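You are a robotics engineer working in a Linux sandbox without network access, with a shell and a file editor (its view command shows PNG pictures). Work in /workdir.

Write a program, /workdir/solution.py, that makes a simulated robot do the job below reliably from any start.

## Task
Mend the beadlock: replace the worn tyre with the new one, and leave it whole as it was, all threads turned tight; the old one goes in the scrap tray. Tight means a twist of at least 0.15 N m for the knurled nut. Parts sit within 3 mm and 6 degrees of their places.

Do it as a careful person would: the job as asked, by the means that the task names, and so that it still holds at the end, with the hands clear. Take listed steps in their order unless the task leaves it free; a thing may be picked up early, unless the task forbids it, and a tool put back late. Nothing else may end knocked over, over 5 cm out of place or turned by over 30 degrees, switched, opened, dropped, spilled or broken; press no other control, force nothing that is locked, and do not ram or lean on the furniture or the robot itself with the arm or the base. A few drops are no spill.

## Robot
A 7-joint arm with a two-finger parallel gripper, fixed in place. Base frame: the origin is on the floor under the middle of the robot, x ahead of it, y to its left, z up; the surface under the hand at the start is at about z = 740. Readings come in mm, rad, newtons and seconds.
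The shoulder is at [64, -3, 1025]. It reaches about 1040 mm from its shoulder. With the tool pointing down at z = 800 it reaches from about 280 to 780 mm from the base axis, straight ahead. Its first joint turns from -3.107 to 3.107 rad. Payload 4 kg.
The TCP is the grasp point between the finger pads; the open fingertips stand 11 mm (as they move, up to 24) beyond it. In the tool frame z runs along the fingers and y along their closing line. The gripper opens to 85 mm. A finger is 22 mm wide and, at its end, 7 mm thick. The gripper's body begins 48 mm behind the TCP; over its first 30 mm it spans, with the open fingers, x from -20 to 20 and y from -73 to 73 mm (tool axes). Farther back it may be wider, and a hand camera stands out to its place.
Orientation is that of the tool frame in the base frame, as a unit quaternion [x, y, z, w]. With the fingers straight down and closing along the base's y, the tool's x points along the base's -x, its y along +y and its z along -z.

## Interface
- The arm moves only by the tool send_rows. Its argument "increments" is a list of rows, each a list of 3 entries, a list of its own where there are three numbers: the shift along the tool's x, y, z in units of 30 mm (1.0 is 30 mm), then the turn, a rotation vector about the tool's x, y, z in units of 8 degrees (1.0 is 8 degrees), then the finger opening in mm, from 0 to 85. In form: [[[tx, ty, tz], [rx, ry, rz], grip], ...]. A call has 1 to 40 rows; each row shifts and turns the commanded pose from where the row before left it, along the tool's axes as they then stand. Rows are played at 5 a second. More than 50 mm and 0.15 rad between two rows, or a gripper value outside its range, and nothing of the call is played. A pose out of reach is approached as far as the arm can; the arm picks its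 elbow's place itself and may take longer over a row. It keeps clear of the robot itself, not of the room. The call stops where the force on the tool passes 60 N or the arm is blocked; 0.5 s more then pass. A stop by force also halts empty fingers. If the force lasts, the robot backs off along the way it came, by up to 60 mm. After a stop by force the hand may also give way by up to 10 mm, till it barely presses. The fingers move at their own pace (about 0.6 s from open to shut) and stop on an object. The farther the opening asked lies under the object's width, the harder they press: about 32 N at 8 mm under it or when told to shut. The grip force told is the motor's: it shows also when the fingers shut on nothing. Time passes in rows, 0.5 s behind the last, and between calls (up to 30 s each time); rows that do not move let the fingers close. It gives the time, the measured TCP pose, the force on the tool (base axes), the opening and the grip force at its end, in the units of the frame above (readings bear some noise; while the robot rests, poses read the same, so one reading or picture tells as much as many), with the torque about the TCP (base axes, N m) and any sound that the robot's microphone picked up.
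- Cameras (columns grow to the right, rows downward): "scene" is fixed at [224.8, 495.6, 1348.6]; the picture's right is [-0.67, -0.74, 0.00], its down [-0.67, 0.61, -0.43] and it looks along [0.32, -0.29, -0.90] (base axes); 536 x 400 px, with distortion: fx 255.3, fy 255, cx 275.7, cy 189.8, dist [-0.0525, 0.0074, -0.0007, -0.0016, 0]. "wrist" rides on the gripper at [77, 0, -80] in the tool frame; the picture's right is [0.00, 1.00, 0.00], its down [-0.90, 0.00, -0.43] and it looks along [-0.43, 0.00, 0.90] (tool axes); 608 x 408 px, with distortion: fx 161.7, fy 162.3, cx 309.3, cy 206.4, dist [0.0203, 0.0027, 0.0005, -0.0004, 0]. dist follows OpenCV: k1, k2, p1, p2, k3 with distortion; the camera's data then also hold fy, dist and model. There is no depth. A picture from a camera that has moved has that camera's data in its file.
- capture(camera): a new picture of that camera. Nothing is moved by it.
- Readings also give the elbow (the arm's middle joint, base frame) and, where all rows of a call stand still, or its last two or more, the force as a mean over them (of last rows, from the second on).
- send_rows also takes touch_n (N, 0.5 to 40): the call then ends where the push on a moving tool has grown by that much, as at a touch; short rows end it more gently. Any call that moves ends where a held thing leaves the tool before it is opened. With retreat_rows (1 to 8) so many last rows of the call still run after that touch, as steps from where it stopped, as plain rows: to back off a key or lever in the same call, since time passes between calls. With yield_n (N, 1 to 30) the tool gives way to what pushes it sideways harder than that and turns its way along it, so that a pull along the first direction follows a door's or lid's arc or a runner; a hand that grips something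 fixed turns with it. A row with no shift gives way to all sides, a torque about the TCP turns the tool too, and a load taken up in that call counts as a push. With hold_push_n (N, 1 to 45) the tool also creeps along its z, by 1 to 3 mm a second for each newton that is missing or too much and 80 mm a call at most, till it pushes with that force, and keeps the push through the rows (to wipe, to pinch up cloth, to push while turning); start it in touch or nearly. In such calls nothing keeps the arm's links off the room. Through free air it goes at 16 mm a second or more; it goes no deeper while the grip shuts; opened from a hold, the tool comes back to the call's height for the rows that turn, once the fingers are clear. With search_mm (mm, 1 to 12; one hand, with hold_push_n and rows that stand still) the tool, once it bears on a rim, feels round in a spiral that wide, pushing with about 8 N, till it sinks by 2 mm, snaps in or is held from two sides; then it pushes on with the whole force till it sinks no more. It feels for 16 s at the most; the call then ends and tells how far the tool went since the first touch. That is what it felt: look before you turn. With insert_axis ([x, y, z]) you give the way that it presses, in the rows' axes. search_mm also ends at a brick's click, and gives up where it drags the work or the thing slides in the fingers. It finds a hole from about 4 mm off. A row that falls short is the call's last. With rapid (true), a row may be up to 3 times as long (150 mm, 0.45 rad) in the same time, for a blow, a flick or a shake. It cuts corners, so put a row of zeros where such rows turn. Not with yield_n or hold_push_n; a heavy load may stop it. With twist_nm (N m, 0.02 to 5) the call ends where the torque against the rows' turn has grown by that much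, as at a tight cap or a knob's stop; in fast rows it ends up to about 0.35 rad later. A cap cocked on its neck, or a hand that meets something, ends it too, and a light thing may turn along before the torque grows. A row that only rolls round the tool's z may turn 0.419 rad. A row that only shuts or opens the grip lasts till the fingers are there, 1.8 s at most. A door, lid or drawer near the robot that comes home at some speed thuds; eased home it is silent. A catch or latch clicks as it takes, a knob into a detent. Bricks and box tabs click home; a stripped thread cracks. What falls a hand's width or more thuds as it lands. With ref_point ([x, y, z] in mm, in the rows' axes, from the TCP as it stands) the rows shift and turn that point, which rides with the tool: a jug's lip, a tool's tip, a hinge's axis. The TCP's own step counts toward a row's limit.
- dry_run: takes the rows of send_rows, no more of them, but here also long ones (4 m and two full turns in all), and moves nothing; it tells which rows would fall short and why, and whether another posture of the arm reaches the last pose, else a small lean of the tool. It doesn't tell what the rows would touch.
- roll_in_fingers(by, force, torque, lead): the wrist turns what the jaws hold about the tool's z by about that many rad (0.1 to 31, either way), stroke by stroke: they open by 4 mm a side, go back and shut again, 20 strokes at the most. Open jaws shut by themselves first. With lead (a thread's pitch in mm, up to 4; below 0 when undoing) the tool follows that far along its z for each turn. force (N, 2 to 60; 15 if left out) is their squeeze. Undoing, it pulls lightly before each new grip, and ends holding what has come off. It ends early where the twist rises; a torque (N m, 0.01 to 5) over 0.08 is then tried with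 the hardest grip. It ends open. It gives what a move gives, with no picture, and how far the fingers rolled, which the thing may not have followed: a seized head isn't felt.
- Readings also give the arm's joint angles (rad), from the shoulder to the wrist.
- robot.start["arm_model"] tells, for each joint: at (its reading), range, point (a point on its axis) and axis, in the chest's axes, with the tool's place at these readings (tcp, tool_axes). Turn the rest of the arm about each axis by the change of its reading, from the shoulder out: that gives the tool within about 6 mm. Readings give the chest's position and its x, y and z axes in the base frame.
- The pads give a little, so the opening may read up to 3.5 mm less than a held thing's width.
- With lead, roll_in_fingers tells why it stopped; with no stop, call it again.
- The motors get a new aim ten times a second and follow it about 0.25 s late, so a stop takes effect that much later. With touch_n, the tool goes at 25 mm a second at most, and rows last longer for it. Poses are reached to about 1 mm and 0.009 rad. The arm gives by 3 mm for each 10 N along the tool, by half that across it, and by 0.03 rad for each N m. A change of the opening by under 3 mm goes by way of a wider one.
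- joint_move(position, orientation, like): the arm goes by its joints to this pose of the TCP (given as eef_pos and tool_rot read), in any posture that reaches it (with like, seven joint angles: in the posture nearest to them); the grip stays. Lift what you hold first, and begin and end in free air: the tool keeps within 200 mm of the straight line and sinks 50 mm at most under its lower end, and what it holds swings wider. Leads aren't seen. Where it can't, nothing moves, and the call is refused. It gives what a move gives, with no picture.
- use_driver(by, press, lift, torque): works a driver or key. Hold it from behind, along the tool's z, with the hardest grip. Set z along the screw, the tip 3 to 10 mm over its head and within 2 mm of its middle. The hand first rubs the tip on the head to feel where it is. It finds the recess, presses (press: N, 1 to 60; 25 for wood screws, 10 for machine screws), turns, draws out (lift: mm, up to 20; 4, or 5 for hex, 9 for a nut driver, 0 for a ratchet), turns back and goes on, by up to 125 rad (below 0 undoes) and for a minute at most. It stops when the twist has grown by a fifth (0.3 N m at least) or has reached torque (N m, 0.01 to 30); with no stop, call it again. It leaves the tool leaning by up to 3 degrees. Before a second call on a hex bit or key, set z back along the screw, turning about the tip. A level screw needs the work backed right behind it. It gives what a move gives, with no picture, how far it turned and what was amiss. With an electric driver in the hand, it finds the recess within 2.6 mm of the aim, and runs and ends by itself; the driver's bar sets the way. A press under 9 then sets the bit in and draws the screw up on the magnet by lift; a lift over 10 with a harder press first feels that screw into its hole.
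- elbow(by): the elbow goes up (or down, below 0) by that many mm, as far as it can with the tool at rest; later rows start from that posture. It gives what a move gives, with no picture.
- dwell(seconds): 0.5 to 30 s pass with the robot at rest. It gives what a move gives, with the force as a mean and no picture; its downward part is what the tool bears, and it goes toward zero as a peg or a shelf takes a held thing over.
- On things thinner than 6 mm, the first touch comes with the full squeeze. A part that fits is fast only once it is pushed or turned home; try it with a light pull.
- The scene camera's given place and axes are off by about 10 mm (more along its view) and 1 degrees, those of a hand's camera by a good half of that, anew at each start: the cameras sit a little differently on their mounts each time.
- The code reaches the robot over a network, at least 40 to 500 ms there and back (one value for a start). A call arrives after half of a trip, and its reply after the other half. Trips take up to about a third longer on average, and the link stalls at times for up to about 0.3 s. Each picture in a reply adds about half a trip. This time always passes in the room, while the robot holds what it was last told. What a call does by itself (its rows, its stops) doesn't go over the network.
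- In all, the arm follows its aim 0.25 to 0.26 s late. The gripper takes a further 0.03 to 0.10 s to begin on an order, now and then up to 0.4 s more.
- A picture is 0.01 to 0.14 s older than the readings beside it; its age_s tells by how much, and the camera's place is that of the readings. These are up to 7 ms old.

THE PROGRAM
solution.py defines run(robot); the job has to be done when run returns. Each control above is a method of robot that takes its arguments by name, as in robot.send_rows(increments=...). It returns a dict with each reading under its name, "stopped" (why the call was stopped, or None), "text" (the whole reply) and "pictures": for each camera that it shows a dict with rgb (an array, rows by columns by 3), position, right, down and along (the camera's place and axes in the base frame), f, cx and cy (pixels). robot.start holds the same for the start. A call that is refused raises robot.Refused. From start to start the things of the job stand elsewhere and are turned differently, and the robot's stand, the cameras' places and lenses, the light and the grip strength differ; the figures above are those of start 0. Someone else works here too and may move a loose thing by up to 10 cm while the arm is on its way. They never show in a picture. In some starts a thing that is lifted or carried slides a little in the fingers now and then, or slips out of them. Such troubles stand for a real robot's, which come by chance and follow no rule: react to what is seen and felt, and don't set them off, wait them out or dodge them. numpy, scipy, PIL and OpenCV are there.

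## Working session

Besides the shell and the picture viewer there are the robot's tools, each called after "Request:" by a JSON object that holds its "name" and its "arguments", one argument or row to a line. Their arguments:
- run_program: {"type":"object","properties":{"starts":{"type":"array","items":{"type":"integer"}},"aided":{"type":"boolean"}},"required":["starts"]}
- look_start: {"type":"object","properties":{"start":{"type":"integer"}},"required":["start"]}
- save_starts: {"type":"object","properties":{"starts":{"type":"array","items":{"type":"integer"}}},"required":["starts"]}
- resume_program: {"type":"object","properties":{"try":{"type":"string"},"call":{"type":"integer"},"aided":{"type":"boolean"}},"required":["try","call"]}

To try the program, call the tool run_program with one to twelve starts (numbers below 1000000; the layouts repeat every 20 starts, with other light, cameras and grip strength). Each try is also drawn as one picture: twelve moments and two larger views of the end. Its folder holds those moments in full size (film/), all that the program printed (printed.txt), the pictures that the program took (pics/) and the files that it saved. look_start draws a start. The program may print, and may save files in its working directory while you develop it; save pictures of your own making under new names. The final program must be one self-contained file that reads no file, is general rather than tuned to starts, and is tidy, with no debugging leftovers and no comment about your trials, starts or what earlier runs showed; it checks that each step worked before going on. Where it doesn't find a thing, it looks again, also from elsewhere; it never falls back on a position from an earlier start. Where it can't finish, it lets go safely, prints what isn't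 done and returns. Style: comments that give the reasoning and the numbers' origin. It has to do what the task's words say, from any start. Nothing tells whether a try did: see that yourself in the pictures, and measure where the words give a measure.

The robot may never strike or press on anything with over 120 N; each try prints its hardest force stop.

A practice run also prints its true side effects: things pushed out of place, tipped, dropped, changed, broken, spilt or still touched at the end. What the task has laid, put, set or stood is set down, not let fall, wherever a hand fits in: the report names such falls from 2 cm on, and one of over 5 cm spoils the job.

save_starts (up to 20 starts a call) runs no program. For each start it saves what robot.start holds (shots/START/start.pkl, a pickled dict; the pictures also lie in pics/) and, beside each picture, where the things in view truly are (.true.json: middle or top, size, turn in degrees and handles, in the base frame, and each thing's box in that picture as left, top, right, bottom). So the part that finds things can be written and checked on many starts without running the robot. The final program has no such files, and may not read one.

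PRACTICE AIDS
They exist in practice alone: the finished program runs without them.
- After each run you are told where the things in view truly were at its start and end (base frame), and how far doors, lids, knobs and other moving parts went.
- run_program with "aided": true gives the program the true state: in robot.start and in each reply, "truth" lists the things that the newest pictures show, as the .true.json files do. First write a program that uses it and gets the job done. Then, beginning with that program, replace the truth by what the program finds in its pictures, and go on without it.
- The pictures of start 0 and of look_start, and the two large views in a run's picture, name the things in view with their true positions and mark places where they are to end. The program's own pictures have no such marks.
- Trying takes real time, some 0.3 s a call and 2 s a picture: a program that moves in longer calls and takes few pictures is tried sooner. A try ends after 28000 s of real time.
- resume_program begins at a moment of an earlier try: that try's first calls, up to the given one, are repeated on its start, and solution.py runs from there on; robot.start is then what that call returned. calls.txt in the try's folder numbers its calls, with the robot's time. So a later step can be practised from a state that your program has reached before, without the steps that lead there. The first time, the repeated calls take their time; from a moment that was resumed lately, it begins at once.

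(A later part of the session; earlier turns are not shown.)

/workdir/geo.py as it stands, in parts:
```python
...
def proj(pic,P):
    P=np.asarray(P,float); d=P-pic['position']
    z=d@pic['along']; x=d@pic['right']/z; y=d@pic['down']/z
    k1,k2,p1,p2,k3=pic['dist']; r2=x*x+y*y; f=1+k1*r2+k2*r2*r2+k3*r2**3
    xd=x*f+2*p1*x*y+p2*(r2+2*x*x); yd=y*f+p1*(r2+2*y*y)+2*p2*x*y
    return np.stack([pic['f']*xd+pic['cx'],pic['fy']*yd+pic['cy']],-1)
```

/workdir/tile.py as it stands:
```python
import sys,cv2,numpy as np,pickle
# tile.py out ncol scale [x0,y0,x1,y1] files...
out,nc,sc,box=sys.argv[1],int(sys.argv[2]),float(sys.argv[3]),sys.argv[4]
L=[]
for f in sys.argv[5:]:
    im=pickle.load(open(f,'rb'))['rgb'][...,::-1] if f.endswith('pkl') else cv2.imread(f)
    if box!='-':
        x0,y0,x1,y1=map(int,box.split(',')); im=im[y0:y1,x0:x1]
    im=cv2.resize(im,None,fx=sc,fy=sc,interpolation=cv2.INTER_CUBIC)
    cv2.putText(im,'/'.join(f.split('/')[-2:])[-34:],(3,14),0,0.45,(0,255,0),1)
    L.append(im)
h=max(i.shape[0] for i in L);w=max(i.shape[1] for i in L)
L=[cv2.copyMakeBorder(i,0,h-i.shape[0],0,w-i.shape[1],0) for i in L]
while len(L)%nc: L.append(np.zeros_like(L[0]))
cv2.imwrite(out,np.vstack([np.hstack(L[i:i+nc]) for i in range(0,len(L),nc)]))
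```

```bash
cd /workdir; ls runs; grep -h -A1 "^jm" runs/0{14,15,16,17,18,19,20,21,22,23}*/printed.txt | cut -c1-200; python3 tile.py v/t.png 3 0.85 - runs/0{14,15,16,17,18,19,20,21,22,23}*/survey.pkl
```

```text
002_start1
003_start0
004_start0
005_start0
006_start0
007_start0
008_start0
009_start0
010_start0
011_start0
012_start0
013_start0
014_start1
014_start12
014_start15
014_start17
014_start18
014_start19
014_start2
014_start3
014_start5
014_start6
jm [ 367.8 -370.8  980. ] -> [368.2, -370.5, 980.1] yaw -0.878 F [0.0, 0.0, -0.4] T [0.01, -0.01, 0.02] w 85.2 0.1 t 4.7 | 
  q [-0.958, 0.471, -0.122, 1.463, 0.058, 1.215, -0.049]
--
jm [291.5 400.3 980. ] -> [291.0, 400.5, 979.4] yaw 1.052 F [-0.8, 0.7, 0.1] T [-0.02, 0.0, 0.0] w 85.3 0.0 t 8.4 | 
  q [0.878, 0.436, -0.25, 1.534, 0.115, 1.185, -0.096]
--
jm [205.9 443.9 980. ] -> [206.1, 443.9, 979.5] yaw 1.253 F [-0.1, 0.0, 0.5] T [0.0, 0.0, 0.01] w 85.5 0.0 t 7.2 | 
  q [1.162, 0.435, -0.129, 1.525, 0.058, 1.183, -0.049]
--
jm [249.9 446.1 980. ] -> [249.5, 446.5, 980.2] yaw 1.172 F [-1.0, 0.1, 0.3] T [-0.03, -0.03, -0.03] w 85.3 0.0 t 7.9 | 
  q [1.098, 0.473, -0.108, 1.459, 0.056, 1.21, -0.044]
--
jm [291.5 400.3 980. ] -> [291.1, 400.4, 979.6] yaw 1.045 F [-0.4, 0.4, -0.4] T [0.0, 0.0, -0.01] w 85.3 0.0 t 6.6 | 
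  q [0.908, 0.435, -0.202, 1.532, 0.091, 1.187, -0.082]
--
jm [249.9 446.1 980. ] -> [250.0, 446.1, 980.0] yaw 1.172 F [0.0, 0.0, -0.3] T [-0.01, -0.02, 0.01] w 85.0 0.0 t 6.7 | 
  q [1.112, 0.476, -0.084, 1.454, 0.038, 1.216, -0.026]
--
jm [207.9 493.2 980. ] -> [208.2, 493.3, 980.4] yaw 1.281 F [-0.6, -0.4, 0.2] T [-0.01, 0.02, 0.01] w 85.3 0.2 t 7.2 | 
  q [1.267, 0.539, -0.016, 1.342, 0.01, 1.262, -0.005]
--
jm [ 360.5 -277.7  980. ] -> [360.9, -278.1, 980.1] yaw -0.745 F [0.4, -0.6, 0.7] T [-0.01, 0.02, 0.0] w 85.2 0.0 t 8.6 | 
  q [-0.972, 0.326, -0.3, 1.703, 0.105, 1.131, -0.103]
--
jm [385.2 454.4 980. ] -> [385.4, 454.3, 980.0] yaw 0.947 F [0.2, 0.0, -0.2] T [0.05, 0.02, 0.0] w 85.2 0.1 t 8.2 | 
  q [0.927, 0.648, -0.04, 1.152, 0.026, 1.346, -0.019]
--
jm [291.5 400.3 980. ] -> [291.4, 399.9, 980.0] yaw 1.049 F [0.0, -0.2, 0.6] T [0.0, 0.0, 0.0] w 84.9 0.0 t 6.0 | 
  q [0.888, 0.435, -0.229, 1.532, 0.101, 1.189, -0.086]grep: runs/015*/printed.txt: No such file or directory
grep: runs/016*/printed.txt: No such file or directory
grep: runs/017*/printed.txt: No such file or directory
grep: runs/018*/printed.txt: No such file or directory
grep: runs/019*/printed.txt: No such file or directory
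grep: runs/020*/printed.txt: No such file or directory
grep: runs/021*/printed.txt: No such file or directory
grep: runs/022*/printed.txt: No such file or directory
grep: runs/023*/printed.txt: No such file or directory
Traceback (most recent call last):
  File "/workdir/tile.py", line 6, in <module>
    im=pickle.load(open(f,'rb'))['rgb'][...,::-1] if f.endswith('pkl') else cv2.imread(f)
                   ~~~~^^^^^^^^
FileNotFoundError: [Errno 2] No such file or directory: 'runs/015*/survey.pkl'
```

View /workdir/v/t.png

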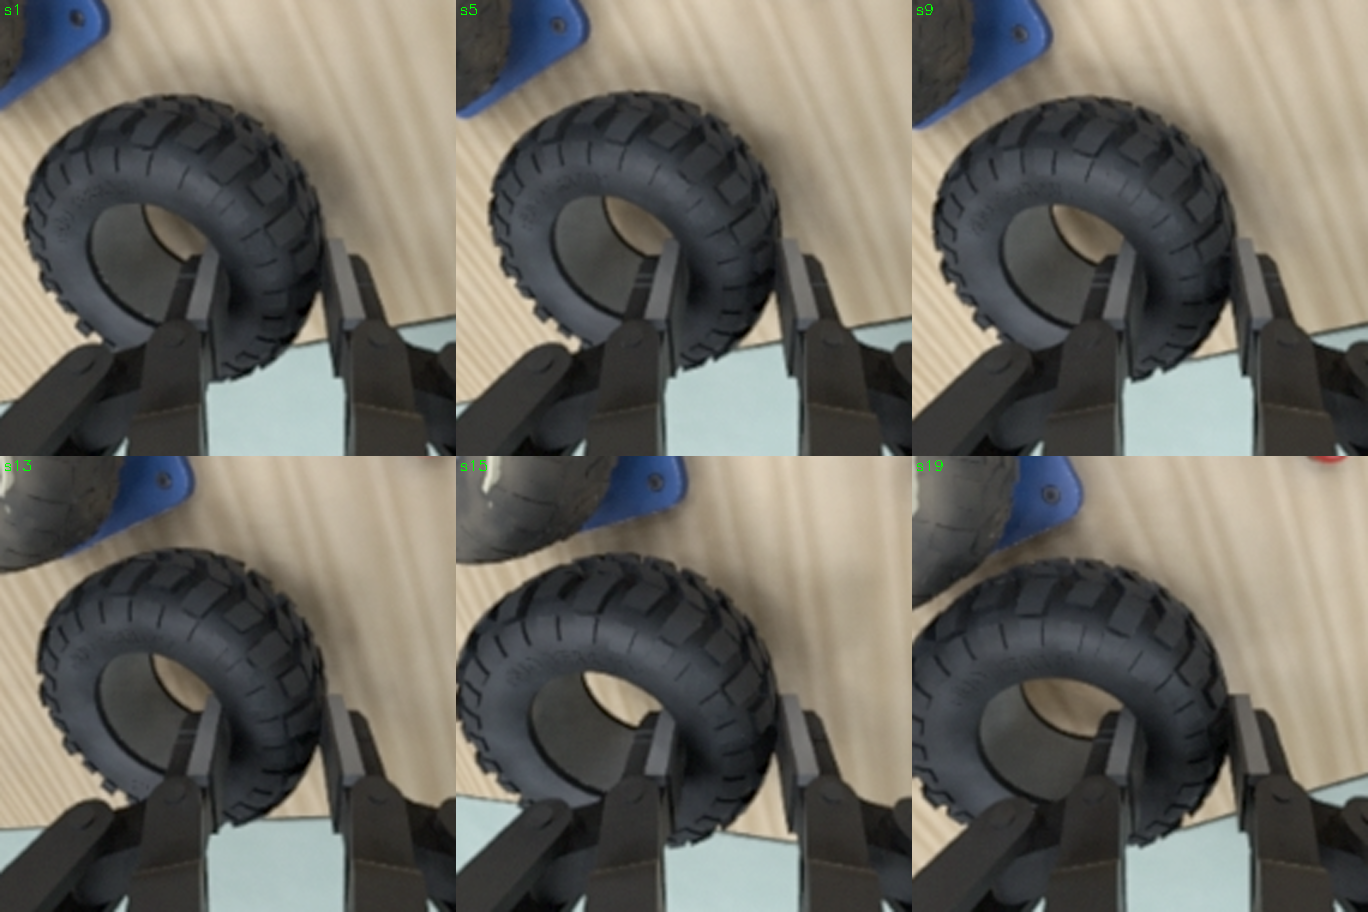

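```bash
cd /workdir; python3 tile.py v/t.png 3 0.8 - runs/014_start{1,2,3,5,6,12,15,18,19}/survey.pkl
```

```text
(no output)
```

View /workdir/v/t.png

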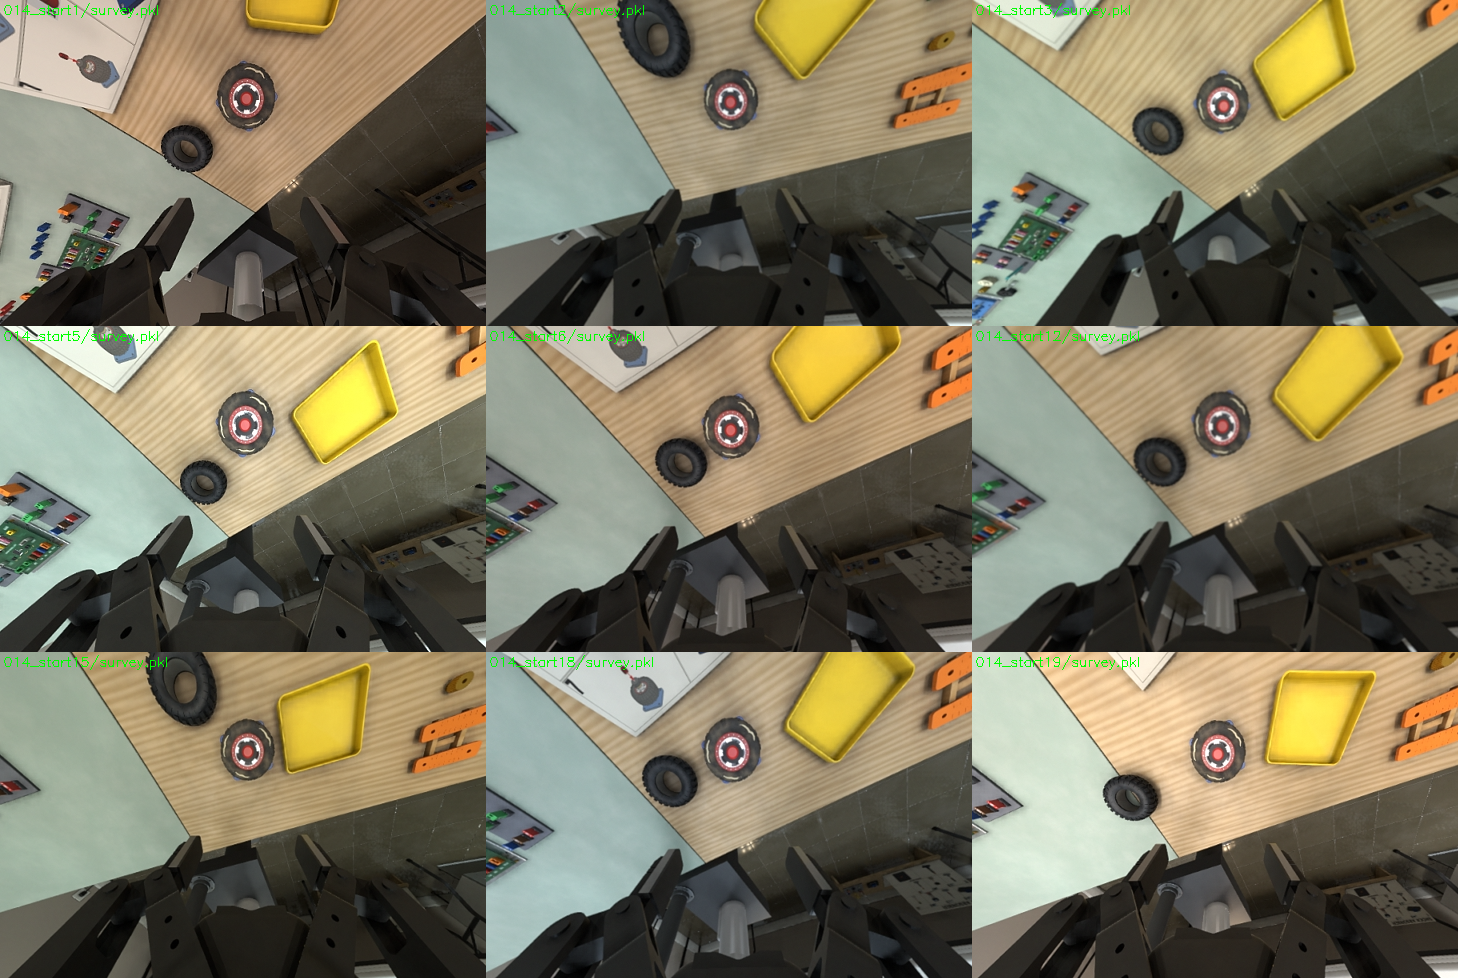

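```bash
cd /workdir && ls && cat base.py && cat tr.py && cat geo.py && cat tile.py && cat crop.py
```

```text
base.py
crop.py
e1.py
geo.py
ov.py
pics
runs
shots
solution.py
start0
tile.py
tr.py
v
import numpy as np, cv2, pickle
from scipy.spatial.transform import Rotation as Rot

def down(yaw, lean=0.0):
    c,s=np.cos(yaw),np.sin(yaw)
    R=np.array([[c,s,0],[s,-c,0],[0,0,-1.]])
    return R@Rot.from_rotvec([0,lean,0]).as_matrix()
def tip(w): return float(np.interp(w,[0,17,30,45,60,73,85],[24.3,24.2,23.4,21.8,18.9,15.4,11]))
SKIP=('t:','eef_pos','tool_rot','wrist_force','torque','grip_width','grasp_force','joint angles','elbow','chest','joints allow','mean force')
class Arm:
    def __init__(s,robot,g=85.):
        s.r=robot; s.take(robot.start); s.g=g; s.sync()
    def sync(s): s.cp=s.p.copy(); s.cR=s.R.copy()
    def take(s,o):
        s.o=o
        if 'eef_pos' in o:
            s.p=np.array(o['eef_pos'],float); s.R=Rot.from_quat(o['tool_rot']).as_matrix()
        return o
    def rows(s,p,R,g,step=40.,astep=0.13,hold=0):
        d=np.asarray(p,float)-s.cp
        rv=Rot.from_matrix(s.cR.T@R).as_rotvec()
        n=max(1,int(np.ceil(max(np.linalg.norm(d)/step,np.linalg.norm(rv)/astep))))
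        out=[];Rc=s.cR.copy();dR=Rot.from_rotvec(rv/n).as_matrix()
        for i in range(n):
            out.append([(Rc.T@d/n/30).tolist(),(rv/n/np.radians(8)).tolist(),float(g)])
            Rc=Rc@dR
        return out+[[[0,0,0],[0,0,0],float(g)]]*hold
    def go(s,p,R=None,g=None,step=40.,astep=0.13,hold=0,**kw):
        R=s.cR if R is None else R
        if g is not None: s.g=g
        rows=s.rows(p,R,s.g,step,astep,hold)
        while rows:
            o=s.take(s.r.send_rows(increments=rows[:40],**kw)); rows=rows[40:]
            if o['stopped']: break
        p=np.array(p,float)
        if o['stopped']:
            d=p-s.cp; n=np.linalg.norm(d)
            if n>1e-6 and np.allclose(R,s.cR,atol=.02) and not any(k in kw for k in('hold_push_n','yield_n')): s.cp=s.cp+d/n*((s.p-s.cp)@d/n)
            else: s.sync()
        elif any(k in kw for k in('hold_push_n','yield_n')): s.cp=s.p.copy(); s.cR=R
        else: s.cp=p; s.cR=R
        s.say('go',p)
        return o
    def jm(s,p,R,like=None):
        kw={} if like is None else dict(like=list(like))
        s.take(s.r.joint_move(position=[float(x) for x in p],orientation=Rot.from_matrix(R).as_quat().tolist(),**kw))
        s.cp=np.array(p,float); s.cR=R; s.say('jm',p); print('  q',s.o['joint angles'])
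    def say(s,t,p=None):
        o=s.o
        rv=Rot.from_matrix(s.R@down(0).T).as_rotvec()
        print(t,'' if p is None else np.round(p,1),'->',o['eef_pos'],'yaw %.3f'%np.arctan2(s.R[1,0],s.R[0,0]),'F',o.get('mean force',o.get('wrist_force')),'T',o.get('torque'),'w',o['grip_width'],o['grasp_force'],'t',o['t'],'|',' / '.join(l for l in o['text'].split('\n') if not l.startswith(SKIP)))
    def snap(s,name,cam='wrist'):
        o=s.r.capture(camera=cam)
        pic=dict(o['pictures'][cam]); pic['p']=s.p.copy(); pic['R']=s.R.copy(); pic['truth']=o.get('truth'); pic['w']=s.o['grip_width']
        pickle.dump(pic,open(name+'.pkl','wb'))
        if o.get('truth'): print('  truth',[(t['name'],t.get('centre'),t['yaw'],t.get('tilt')) for t in o['truth'] if any(k in t['name'] for k in('rim','knurl','hub','tyre'))])
        return pic
    def rel(s,d,g=None,step=40.,hold=0,**kw):
        return s.go(s.cp+np.array(d,float),s.cR,g,step=step,hold=hold,**kw)
    def grip(s,g,n=3):
        s.g=g
        s.take(s.r.send_rows(increments=[[[0,0,0],[0,0,0],float(g)]]*n)); s.say('grip')
    def roll(s,**kw):
        s.take(s.r.roll_in_fingers(**kw)); s.say('roll'); s.sync()
def tr(a,*names):
    o=a.r.capture(camera='wrist'); 
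    print('   TRUTH',[(t['name'][:6],t['centre'],t['yaw'],t['tilt']) for t in o['truth'] if any(n in t['name'] for n in names) and 'centre' in t])
    pic=dict(o['pictures']['wrist']); pic['p']=a.p.copy(); pic['R']=a.R.copy(); pic['truth']=o['truth']; pic['w']=a.o['grip_width']; a.k=getattr(a,'k',0)+1; pickle.dump(pic,open('s%d.pkl'%a.k,'wb'))
def lean(yaw,th=22): return down(yaw)@Rot.from_rotvec([np.radians(th),0,0]).as_matrix()
def tyre_tcp(c,yaw): return np.array(c,float)+down(yaw)[:,1]*42.8+[0,0,17.5]
import numpy as np,cv2,pickle
def proj(pic,P):
    P=np.asarray(P,float); d=P-pic['position']
    z=d@pic['along']; x=d@pic['right']/z; y=d@pic['down']/z
    k1,k2,p1,p2,k3=pic['dist']; r2=x*x+y*y; f=1+k1*r2+k2*r2*r2+k3*r2**3
    xd=x*f+2*p1*x*y+p2*(r2+2*x*x); yd=y*f+p1*(r2+2*y*y)+2*p2*x*y
    return np.stack([pic['f']*xd+pic['cx'],pic['fy']*yd+pic['cy']],-1)
import sys,cv2,numpy as np,pickle
# tile.py out ncol scale [x0,y0,x1,y1] files...
out,nc,sc,box=sys.argv[1],int(sys.argv[2]),float(sys.argv[3]),sys.argv[4]
L=[]
for f in sys.argv[5:]:
    im=pickle.load(open(f,'rb'))['rgb'][...,::-1] if f.endswith('pkl') else cv2.imread(f)
    if box!='-':
        x0,y0,x1,y1=map(int,box.split(',')); im=im[y0:y1,x0:x1]
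    im=cv2.resize(im,None,fx=sc,fy=sc,interpolation=cv2.INTER_CUBIC)
    cv2.putText(im,'/'.join(f.split('/')[-2:])[-34:],(3,14),0,0.45,(0,255,0),1)
    L.append(im)
h=max(i.shape[0] for i in L);w=max(i.shape[1] for i in L)
L=[cv2.copyMakeBorder(i,0,h-i.shape[0],0,w-i.shape[1],0) for i in L]
while len(L)%nc: L.append(np.zeros_like(L[0]))
cv2.imwrite(out,np.vstack([np.hstack(L[i:i+nc]) for i in range(0,len(L),nc)]))
import pickle,cv2,numpy as np,sys
# crop.py dir ncol size scale name:x:y ...
d,nc,sz,s=sys.argv[1],int(sys.argv[2]),int(sys.argv[3]),float(sys.argv[4])
L=[]
for a in sys.argv[5:]:
    n,x,y=a.split(':');x=int(x)-sz//2;y=int(y)-sz//2
    im=pickle.load(open(f'{d}/{n}.pkl','rb'))['rgb'][...,::-1]
    im=cv2.copyMakeBorder(im,200,200,200,200,0)[y+200:y+200+sz,x+200:x+200+sz]
    im=(255*(im/255.)**0.75).astype(np.uint8)
    im=cv2.resize(im,None,fx=s,fy=s,interpolation=cv2.INTER_CUBIC); cv2.putText(im,n,(3,14),0,.5,(0,255,0),1); L.append(im)
while len(L)%nc: L.append(np.zeros_like(L[0]))
cv2.imwrite('v/t.png',np.vstack([np.hstack(L[i:i+nc]) for i in range(0,len(L),nc)]))
```

```bash
cd /workdir && cat solution.py | tail -60; ls runs; ls runs/014_start1 runs/014_start1/pics; cat shots/0/pics/*wrist*.true.json | head -150
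```

```text
        R=s.cR if R is None else R
        if g is not None: s.g=g
        rows=s.rows(p,R,s.g,step,astep,hold)
        while rows:
            o=s.take(s.r.send_rows(increments=rows[:40],**kw)); rows=rows[40:]
            if o['stopped']: break
        p=np.array(p,float)
        if o['stopped']:
            d=p-s.cp; n=np.linalg.norm(d)
            if n>1e-6 and np.allclose(R,s.cR,atol=.02) and not any(k in kw for k in('hold_push_n','yield_n')): s.cp=s.cp+d/n*((s.p-s.cp)@d/n)
            else: s.sync()
        elif any(k in kw for k in('hold_push_n','yield_n')): s.cp=s.p.copy(); s.cR=R
        else: s.cp=p; s.cR=R
        s.say('go',p)
        return o
    def jm(s,p,R,like=None):
        kw={} if like is None else dict(like=list(like))
        s.take(s.r.joint_move(position=[float(x) for x in p],orientation=Rot.from_matrix(R).as_quat().tolist(),**kw))
        s.cp=np.array(p,float); s.cR=R; s.say('jm',p); print('  q',s.o['joint angles'])
    def say(s,t,p=None):
        o=s.o
        rv=Rot.from_matrix(s.R@down(0).T).as_rotvec()
        print(t,'' if p is None else np.round(p,1),'->',o['eef_pos'],'yaw %.3f'%np.arctan2(s.R[1,0],s.R[0,0]),'F',o.get('mean force',o.get('wrist_force')),'T',o.get('torque'),'w',o['grip_width'],o['grasp_force'],'t',o['t'],'|',' / '.join(l for l in o['text'].split('\n') if not l.startswith(SKIP)))
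    def snap(s,name,cam='wrist'):
        o=s.r.capture(camera=cam)
        pic=dict(o['pictures'][cam]); pic['p']=s.p.copy(); pic['R']=s.R.copy(); pic['truth']=o.get('truth'); pic['w']=s.o['grip_width']
        pickle.dump(pic,open(name+'.pkl','wb'))
        if o.get('truth'): print('  truth',[(t['name'],t.get('centre'),t['yaw'],t.get('tilt')) for t in o['truth'] if any(k in t['name'] for k in('rim','knurl','hub','tyre'))])
        return pic
    def rel(s,d,g=None,step=40.,hold=0,**kw):
        return s.go(s.cp+np.array(d,float),s.cR,g,step=step,hold=hold,**kw)
    def grip(s,g,n=3):
        s.g=g
        s.take(s.r.send_rows(increments=[[[0,0,0],[0,0,0],float(g)]]*n)); s.say('grip')
    def roll(s,**kw):
        s.take(s.r.roll_in_fingers(**kw)); s.say('roll'); s.sync()
def tr(a,*names):
    o=a.r.capture(camera='wrist'); 
    print('   TRUTH',[(t['name'][:6],t['centre'],t['yaw'],t['tilt']) for t in o['truth'] if any(n in t['name'] for n in names) and 'centre' in t])
    pic=dict(o['pictures']['wrist']); pic['p']=a.p.copy(); pic['R']=a.R.copy(); pic['truth']=o['truth']; pic['w']=a.o['grip_width']; a.k=getattr(a,'k',0)+1; pickle.dump(pic,open('s%d.pkl'%a.k,'wb'))
def lean(yaw,th=22): return down(yaw)@Rot.from_rotvec([np.radians(th),0,0]).as_matrix()
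def tyre_tcp(c,yaw): return np.array(c,float)+down(yaw)[:,1]*42.8+[0,0,17.5]
def run(robot):
    a=Arm(robot,85)
    W=[np.array(t['centre']) for t in robot.start['truth'] if t['name']=='hub cap'][0]*[1,1,0]
    az=np.arctan2(W[1],W[0]-60)
    def like(p,yaw):
        z=np.arctan2(p[1],p[0]-60); return [z,0.6,0,1.3,0,1.2,(yaw-z+np.pi)%(2*np.pi)-np.pi]
    def cam(pos,R): return np.array(pos)-R@np.array([77,0,-80.])
    R=down(az); p=cam(W+[0,0,1060],R)
    a.jm(p,R,like(p,az)); a.grip(85,1); a.snap('survey'); a.snap('scene','scene')
    a.go(cam(W+[0,0,965],R),R,hold=2); a.snap('c0')
    for i,d in enumerate((0.8,-0.8,-2.35)):
        a.go(W+[0,0,880],down(az+d),hold=2); a.snap('c%d'%(i+1))
    R=down(az-2.35); a.go(cam(W+[0,0,965],R),R,hold=2); a.snap('c4')
    R=down(az-1.57)
    a.go(W+[0,0,940]+R[:,1]*90,R,hold=2); a.snap('c5')
    R=down(az-0.8,-0.35)
    a.go(W+[0,0,890]-down(az-0.8)[:,1]*60,R,hold=2); a.snap('c6')
    print(a.o['joint angles'],a.o['elbow'])
002_start1
003_start0
004_start0
005_start0
006_start0
007_start0
008_start0
009_start0
010_start0
011_start0
012_start0
013_start0
014_start1
014_start12
014_start15
014_start17
014_start18
014_start19
014_start2
014_start3
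014_start5
014_start6
runs/014_start1:
c0.pkl
c1.pkl
c2.pkl
c3.pkl
c4.pkl
c5.pkl
c6.pkl
calls.txt
film
film.png
pics
printed.txt
scene.pkl
solution.py
survey.pkl

runs/014_start1/pics:
000_scene.json
000_scene.png
000_wrist.json
000_wrist.png
004_wrist.json
004_wrist.png
005_scene.json
005_scene.png
007_wrist.json
007_wrist.png
009_wrist.json
009_wrist.png
012_wrist.json
012_wrist.png
014_wrist.json
014_wrist.png
017_wrist.json
017_wrist.png
019_wrist.json
019_wrist.png
022_wrist.json
022_wrist.png
{"time_s": 0.0, "things": [{"name": "inner rim", "centre": [330.0, 517.0, 772.0], "size": [58.0, 56.0, 17.0], "yaw": 0.0, "tilt": 0, "foot_top_z": [764.0, 781.0]}, {"name": "new tyre", "centre": [197.0, 461.0, 762.0], "size": [105.0, 103.0, 44.0], "yaw": 83.0, "tilt": 0, "foot_top_z": [740.0, 784.0], "box": [356, 86, 406, 140]}, {"name": "outer rim", "centre": [330.0, 517.0, 806.0], "size": [58.0, 56.0, 22.0], "yaw": 0.0, "tilt": 0, "foot_top_z": [795.0, 817.0], "box": [387, 163, 411, 186]}, {"name": "knurled nut", "centre": [330.0, 517.0, 830.0], "size": [30.0, 30.0, 11.0], "yaw": 0.0, "tilt": 0, "foot_top_z": [824.0, 835.0], "box": [396, 171, 412, 184]}, {"name": "hub cap", "centre": [330.0, 517.0, 842.0], "size": [17.0, 17.0, 13.0], "yaw": 0.0, "tilt": 0, "foot_top_z": [836.0, 849.0], "box": [402, 175, 412, 184]}, {"name": "worn tyre", "centre": [330.0, 517.0, 785.0], "size": [105.0, 103.0, 44.0], "yaw": 0.0, "tilt": 0, "foot_top_z": [763.0, 807.0], "box": [373, 152, 419, 193]}, {"name": "scrap tray", "top": [503.0, 573.0, 744.0], "size": [142.0, 128.0], "yaw": 35.0}]}
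```

```bash
cd /workdir && python3 tile.py v/t.png 2 1.0 - runs/014_start1/{survey,scene,c0,c1,c2,c3,c5,c6}.pkl; cat e1.py
```

```text
def run(robot):
    a=Arm(robot,85)
    W=[np.array(t['centre']) for t in robot.start['truth'] if t['name']=='hub cap'][0]*[1,1,0]
    az=np.arctan2(W[1],W[0]-60)
    def like(p,yaw):
        z=np.arctan2(p[1],p[0]-60); return [z,0.6,0,1.3,0,1.2,(yaw-z+np.pi)%(2*np.pi)-np.pi]
    def cam(pos,R): return np.array(pos)-R@np.array([77,0,-80.])
    R=down(az); p=cam(W+[0,0,1060],R)
    a.jm(p,R,like(p,az)); a.grip(85,1); a.snap('survey'); a.snap('scene','scene')
    a.go(cam(W+[0,0,965],R),R,hold=2); a.snap('c0')
    for i,d in enumerate((0.8,-0.8,-2.35)):
        a.go(W+[0,0,880],down(az+d),hold=2); a.snap('c%d'%(i+1))
    R=down(az-2.35); a.go(cam(W+[0,0,965],R),R,hold=2); a.snap('c4')
    R=down(az-1.57)
    a.go(W+[0,0,940]+R[:,1]*90,R,hold=2); a.snap('c5')
    R=down(az-0.8,-0.35)
    a.go(W+[0,0,890]-down(az-0.8)[:,1]*60,R,hold=2); a.snap('c6')
    print(a.o['joint angles'],a.o['elbow'])
```

View /workdir/v/t.png

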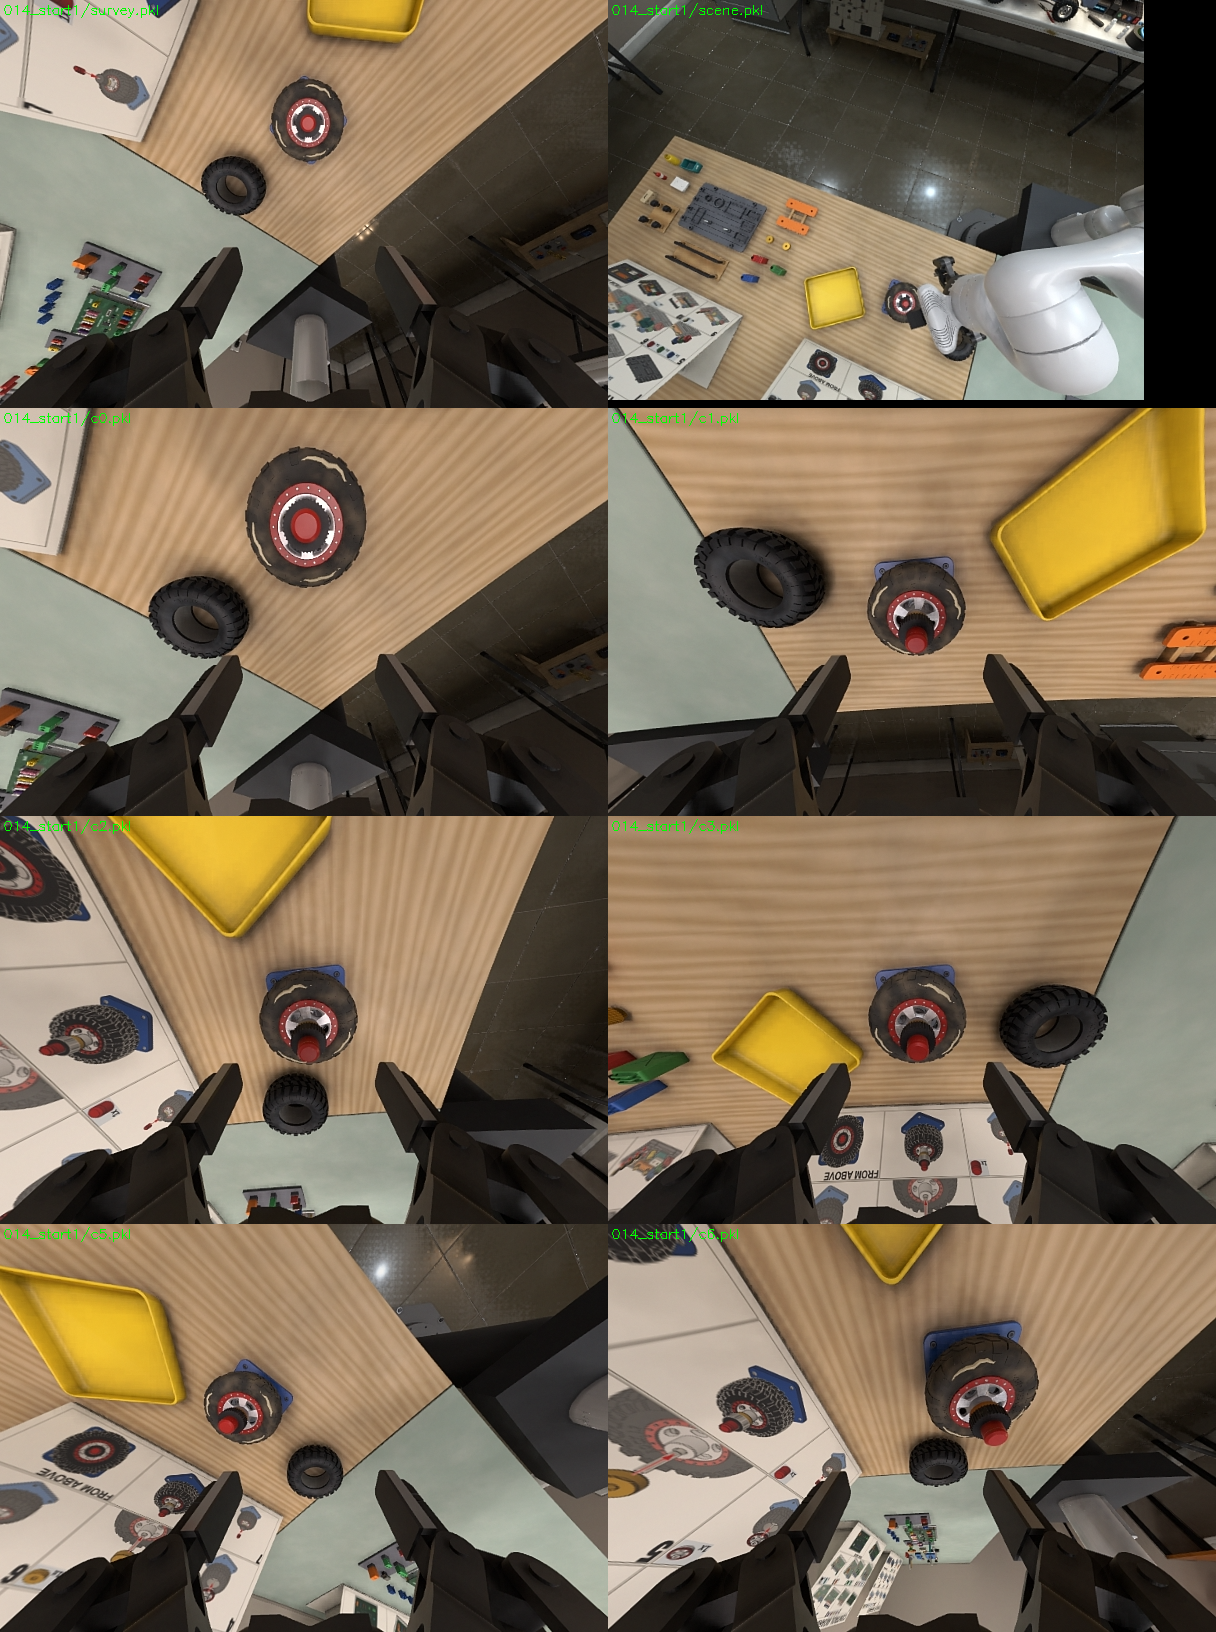

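View /workdir/start0/pics/000_scene.png

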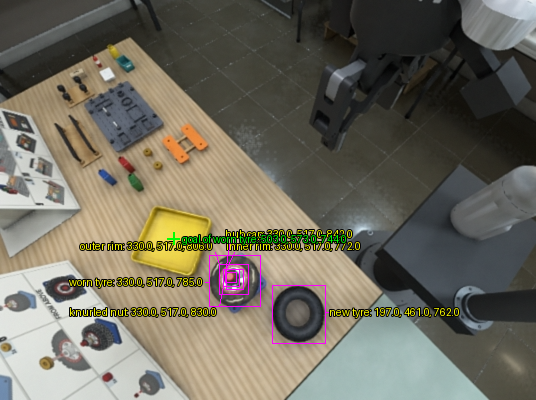

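```bash
cd /workdir && cat > z.py <<'E'
import pickle,cv2,numpy as np,sys
from geo import proj
L=[]
for s in (1,5,12,18):
  for n in ('c0','c1','c3'):
    p=pickle.load(open(f'runs/014_start{s}/{n}.pkl','rb'))
    W=[t['centre'] for t in p['truth'] if t['name']=='hub cap'][0]
    u=proj(p,[W[0],W[1],822]).astype(int)
    im=cv2.copyMakeBorder(p['rgb'][...,::-1],100,100,100,100,0)[u[1]+50:u[1]+150,u[0]+50:u[0]+150]
    L.append(cv2.resize(im,None,fx=4,fy=4,interpolation=cv2.INTER_CUBIC))
cv2.imwrite('v/t.png',np.vstack([np.hstack(L[i:i+3]) for i in range(0,12,3)]))
print({k:v for k,v in p.items() if k not in('rgb','truth')})
E
python3 z.py
```

```text
{'position': array([352.7, 392.7, 961.1]), 'right': array([-0.9635, -0.2679,  0.0029]), 'down': array([-0.241 ,  0.8711,  0.428 ]), 'along': array([-0.1172,  0.4116, -0.9038]), 'f': 161.7, 'cx': 309.3, 'cy': 206.4, 'fy': 162.3, 'dist': array([ 0.0203,  0.0027,  0.0005, -0.0004,  0.    ]), 'model': 'radial', 'age_s': 0.015, 'p': array([330. , 467. , 880.7]), 'R': array([[ 0.26498556, -0.96425162, -0.0012129 ],
       [-0.96425162, -0.26498356, -0.00159117],
       [ 0.0012129 ,  0.00159117, -0.999998  ]]), 'w': 85.3}
```

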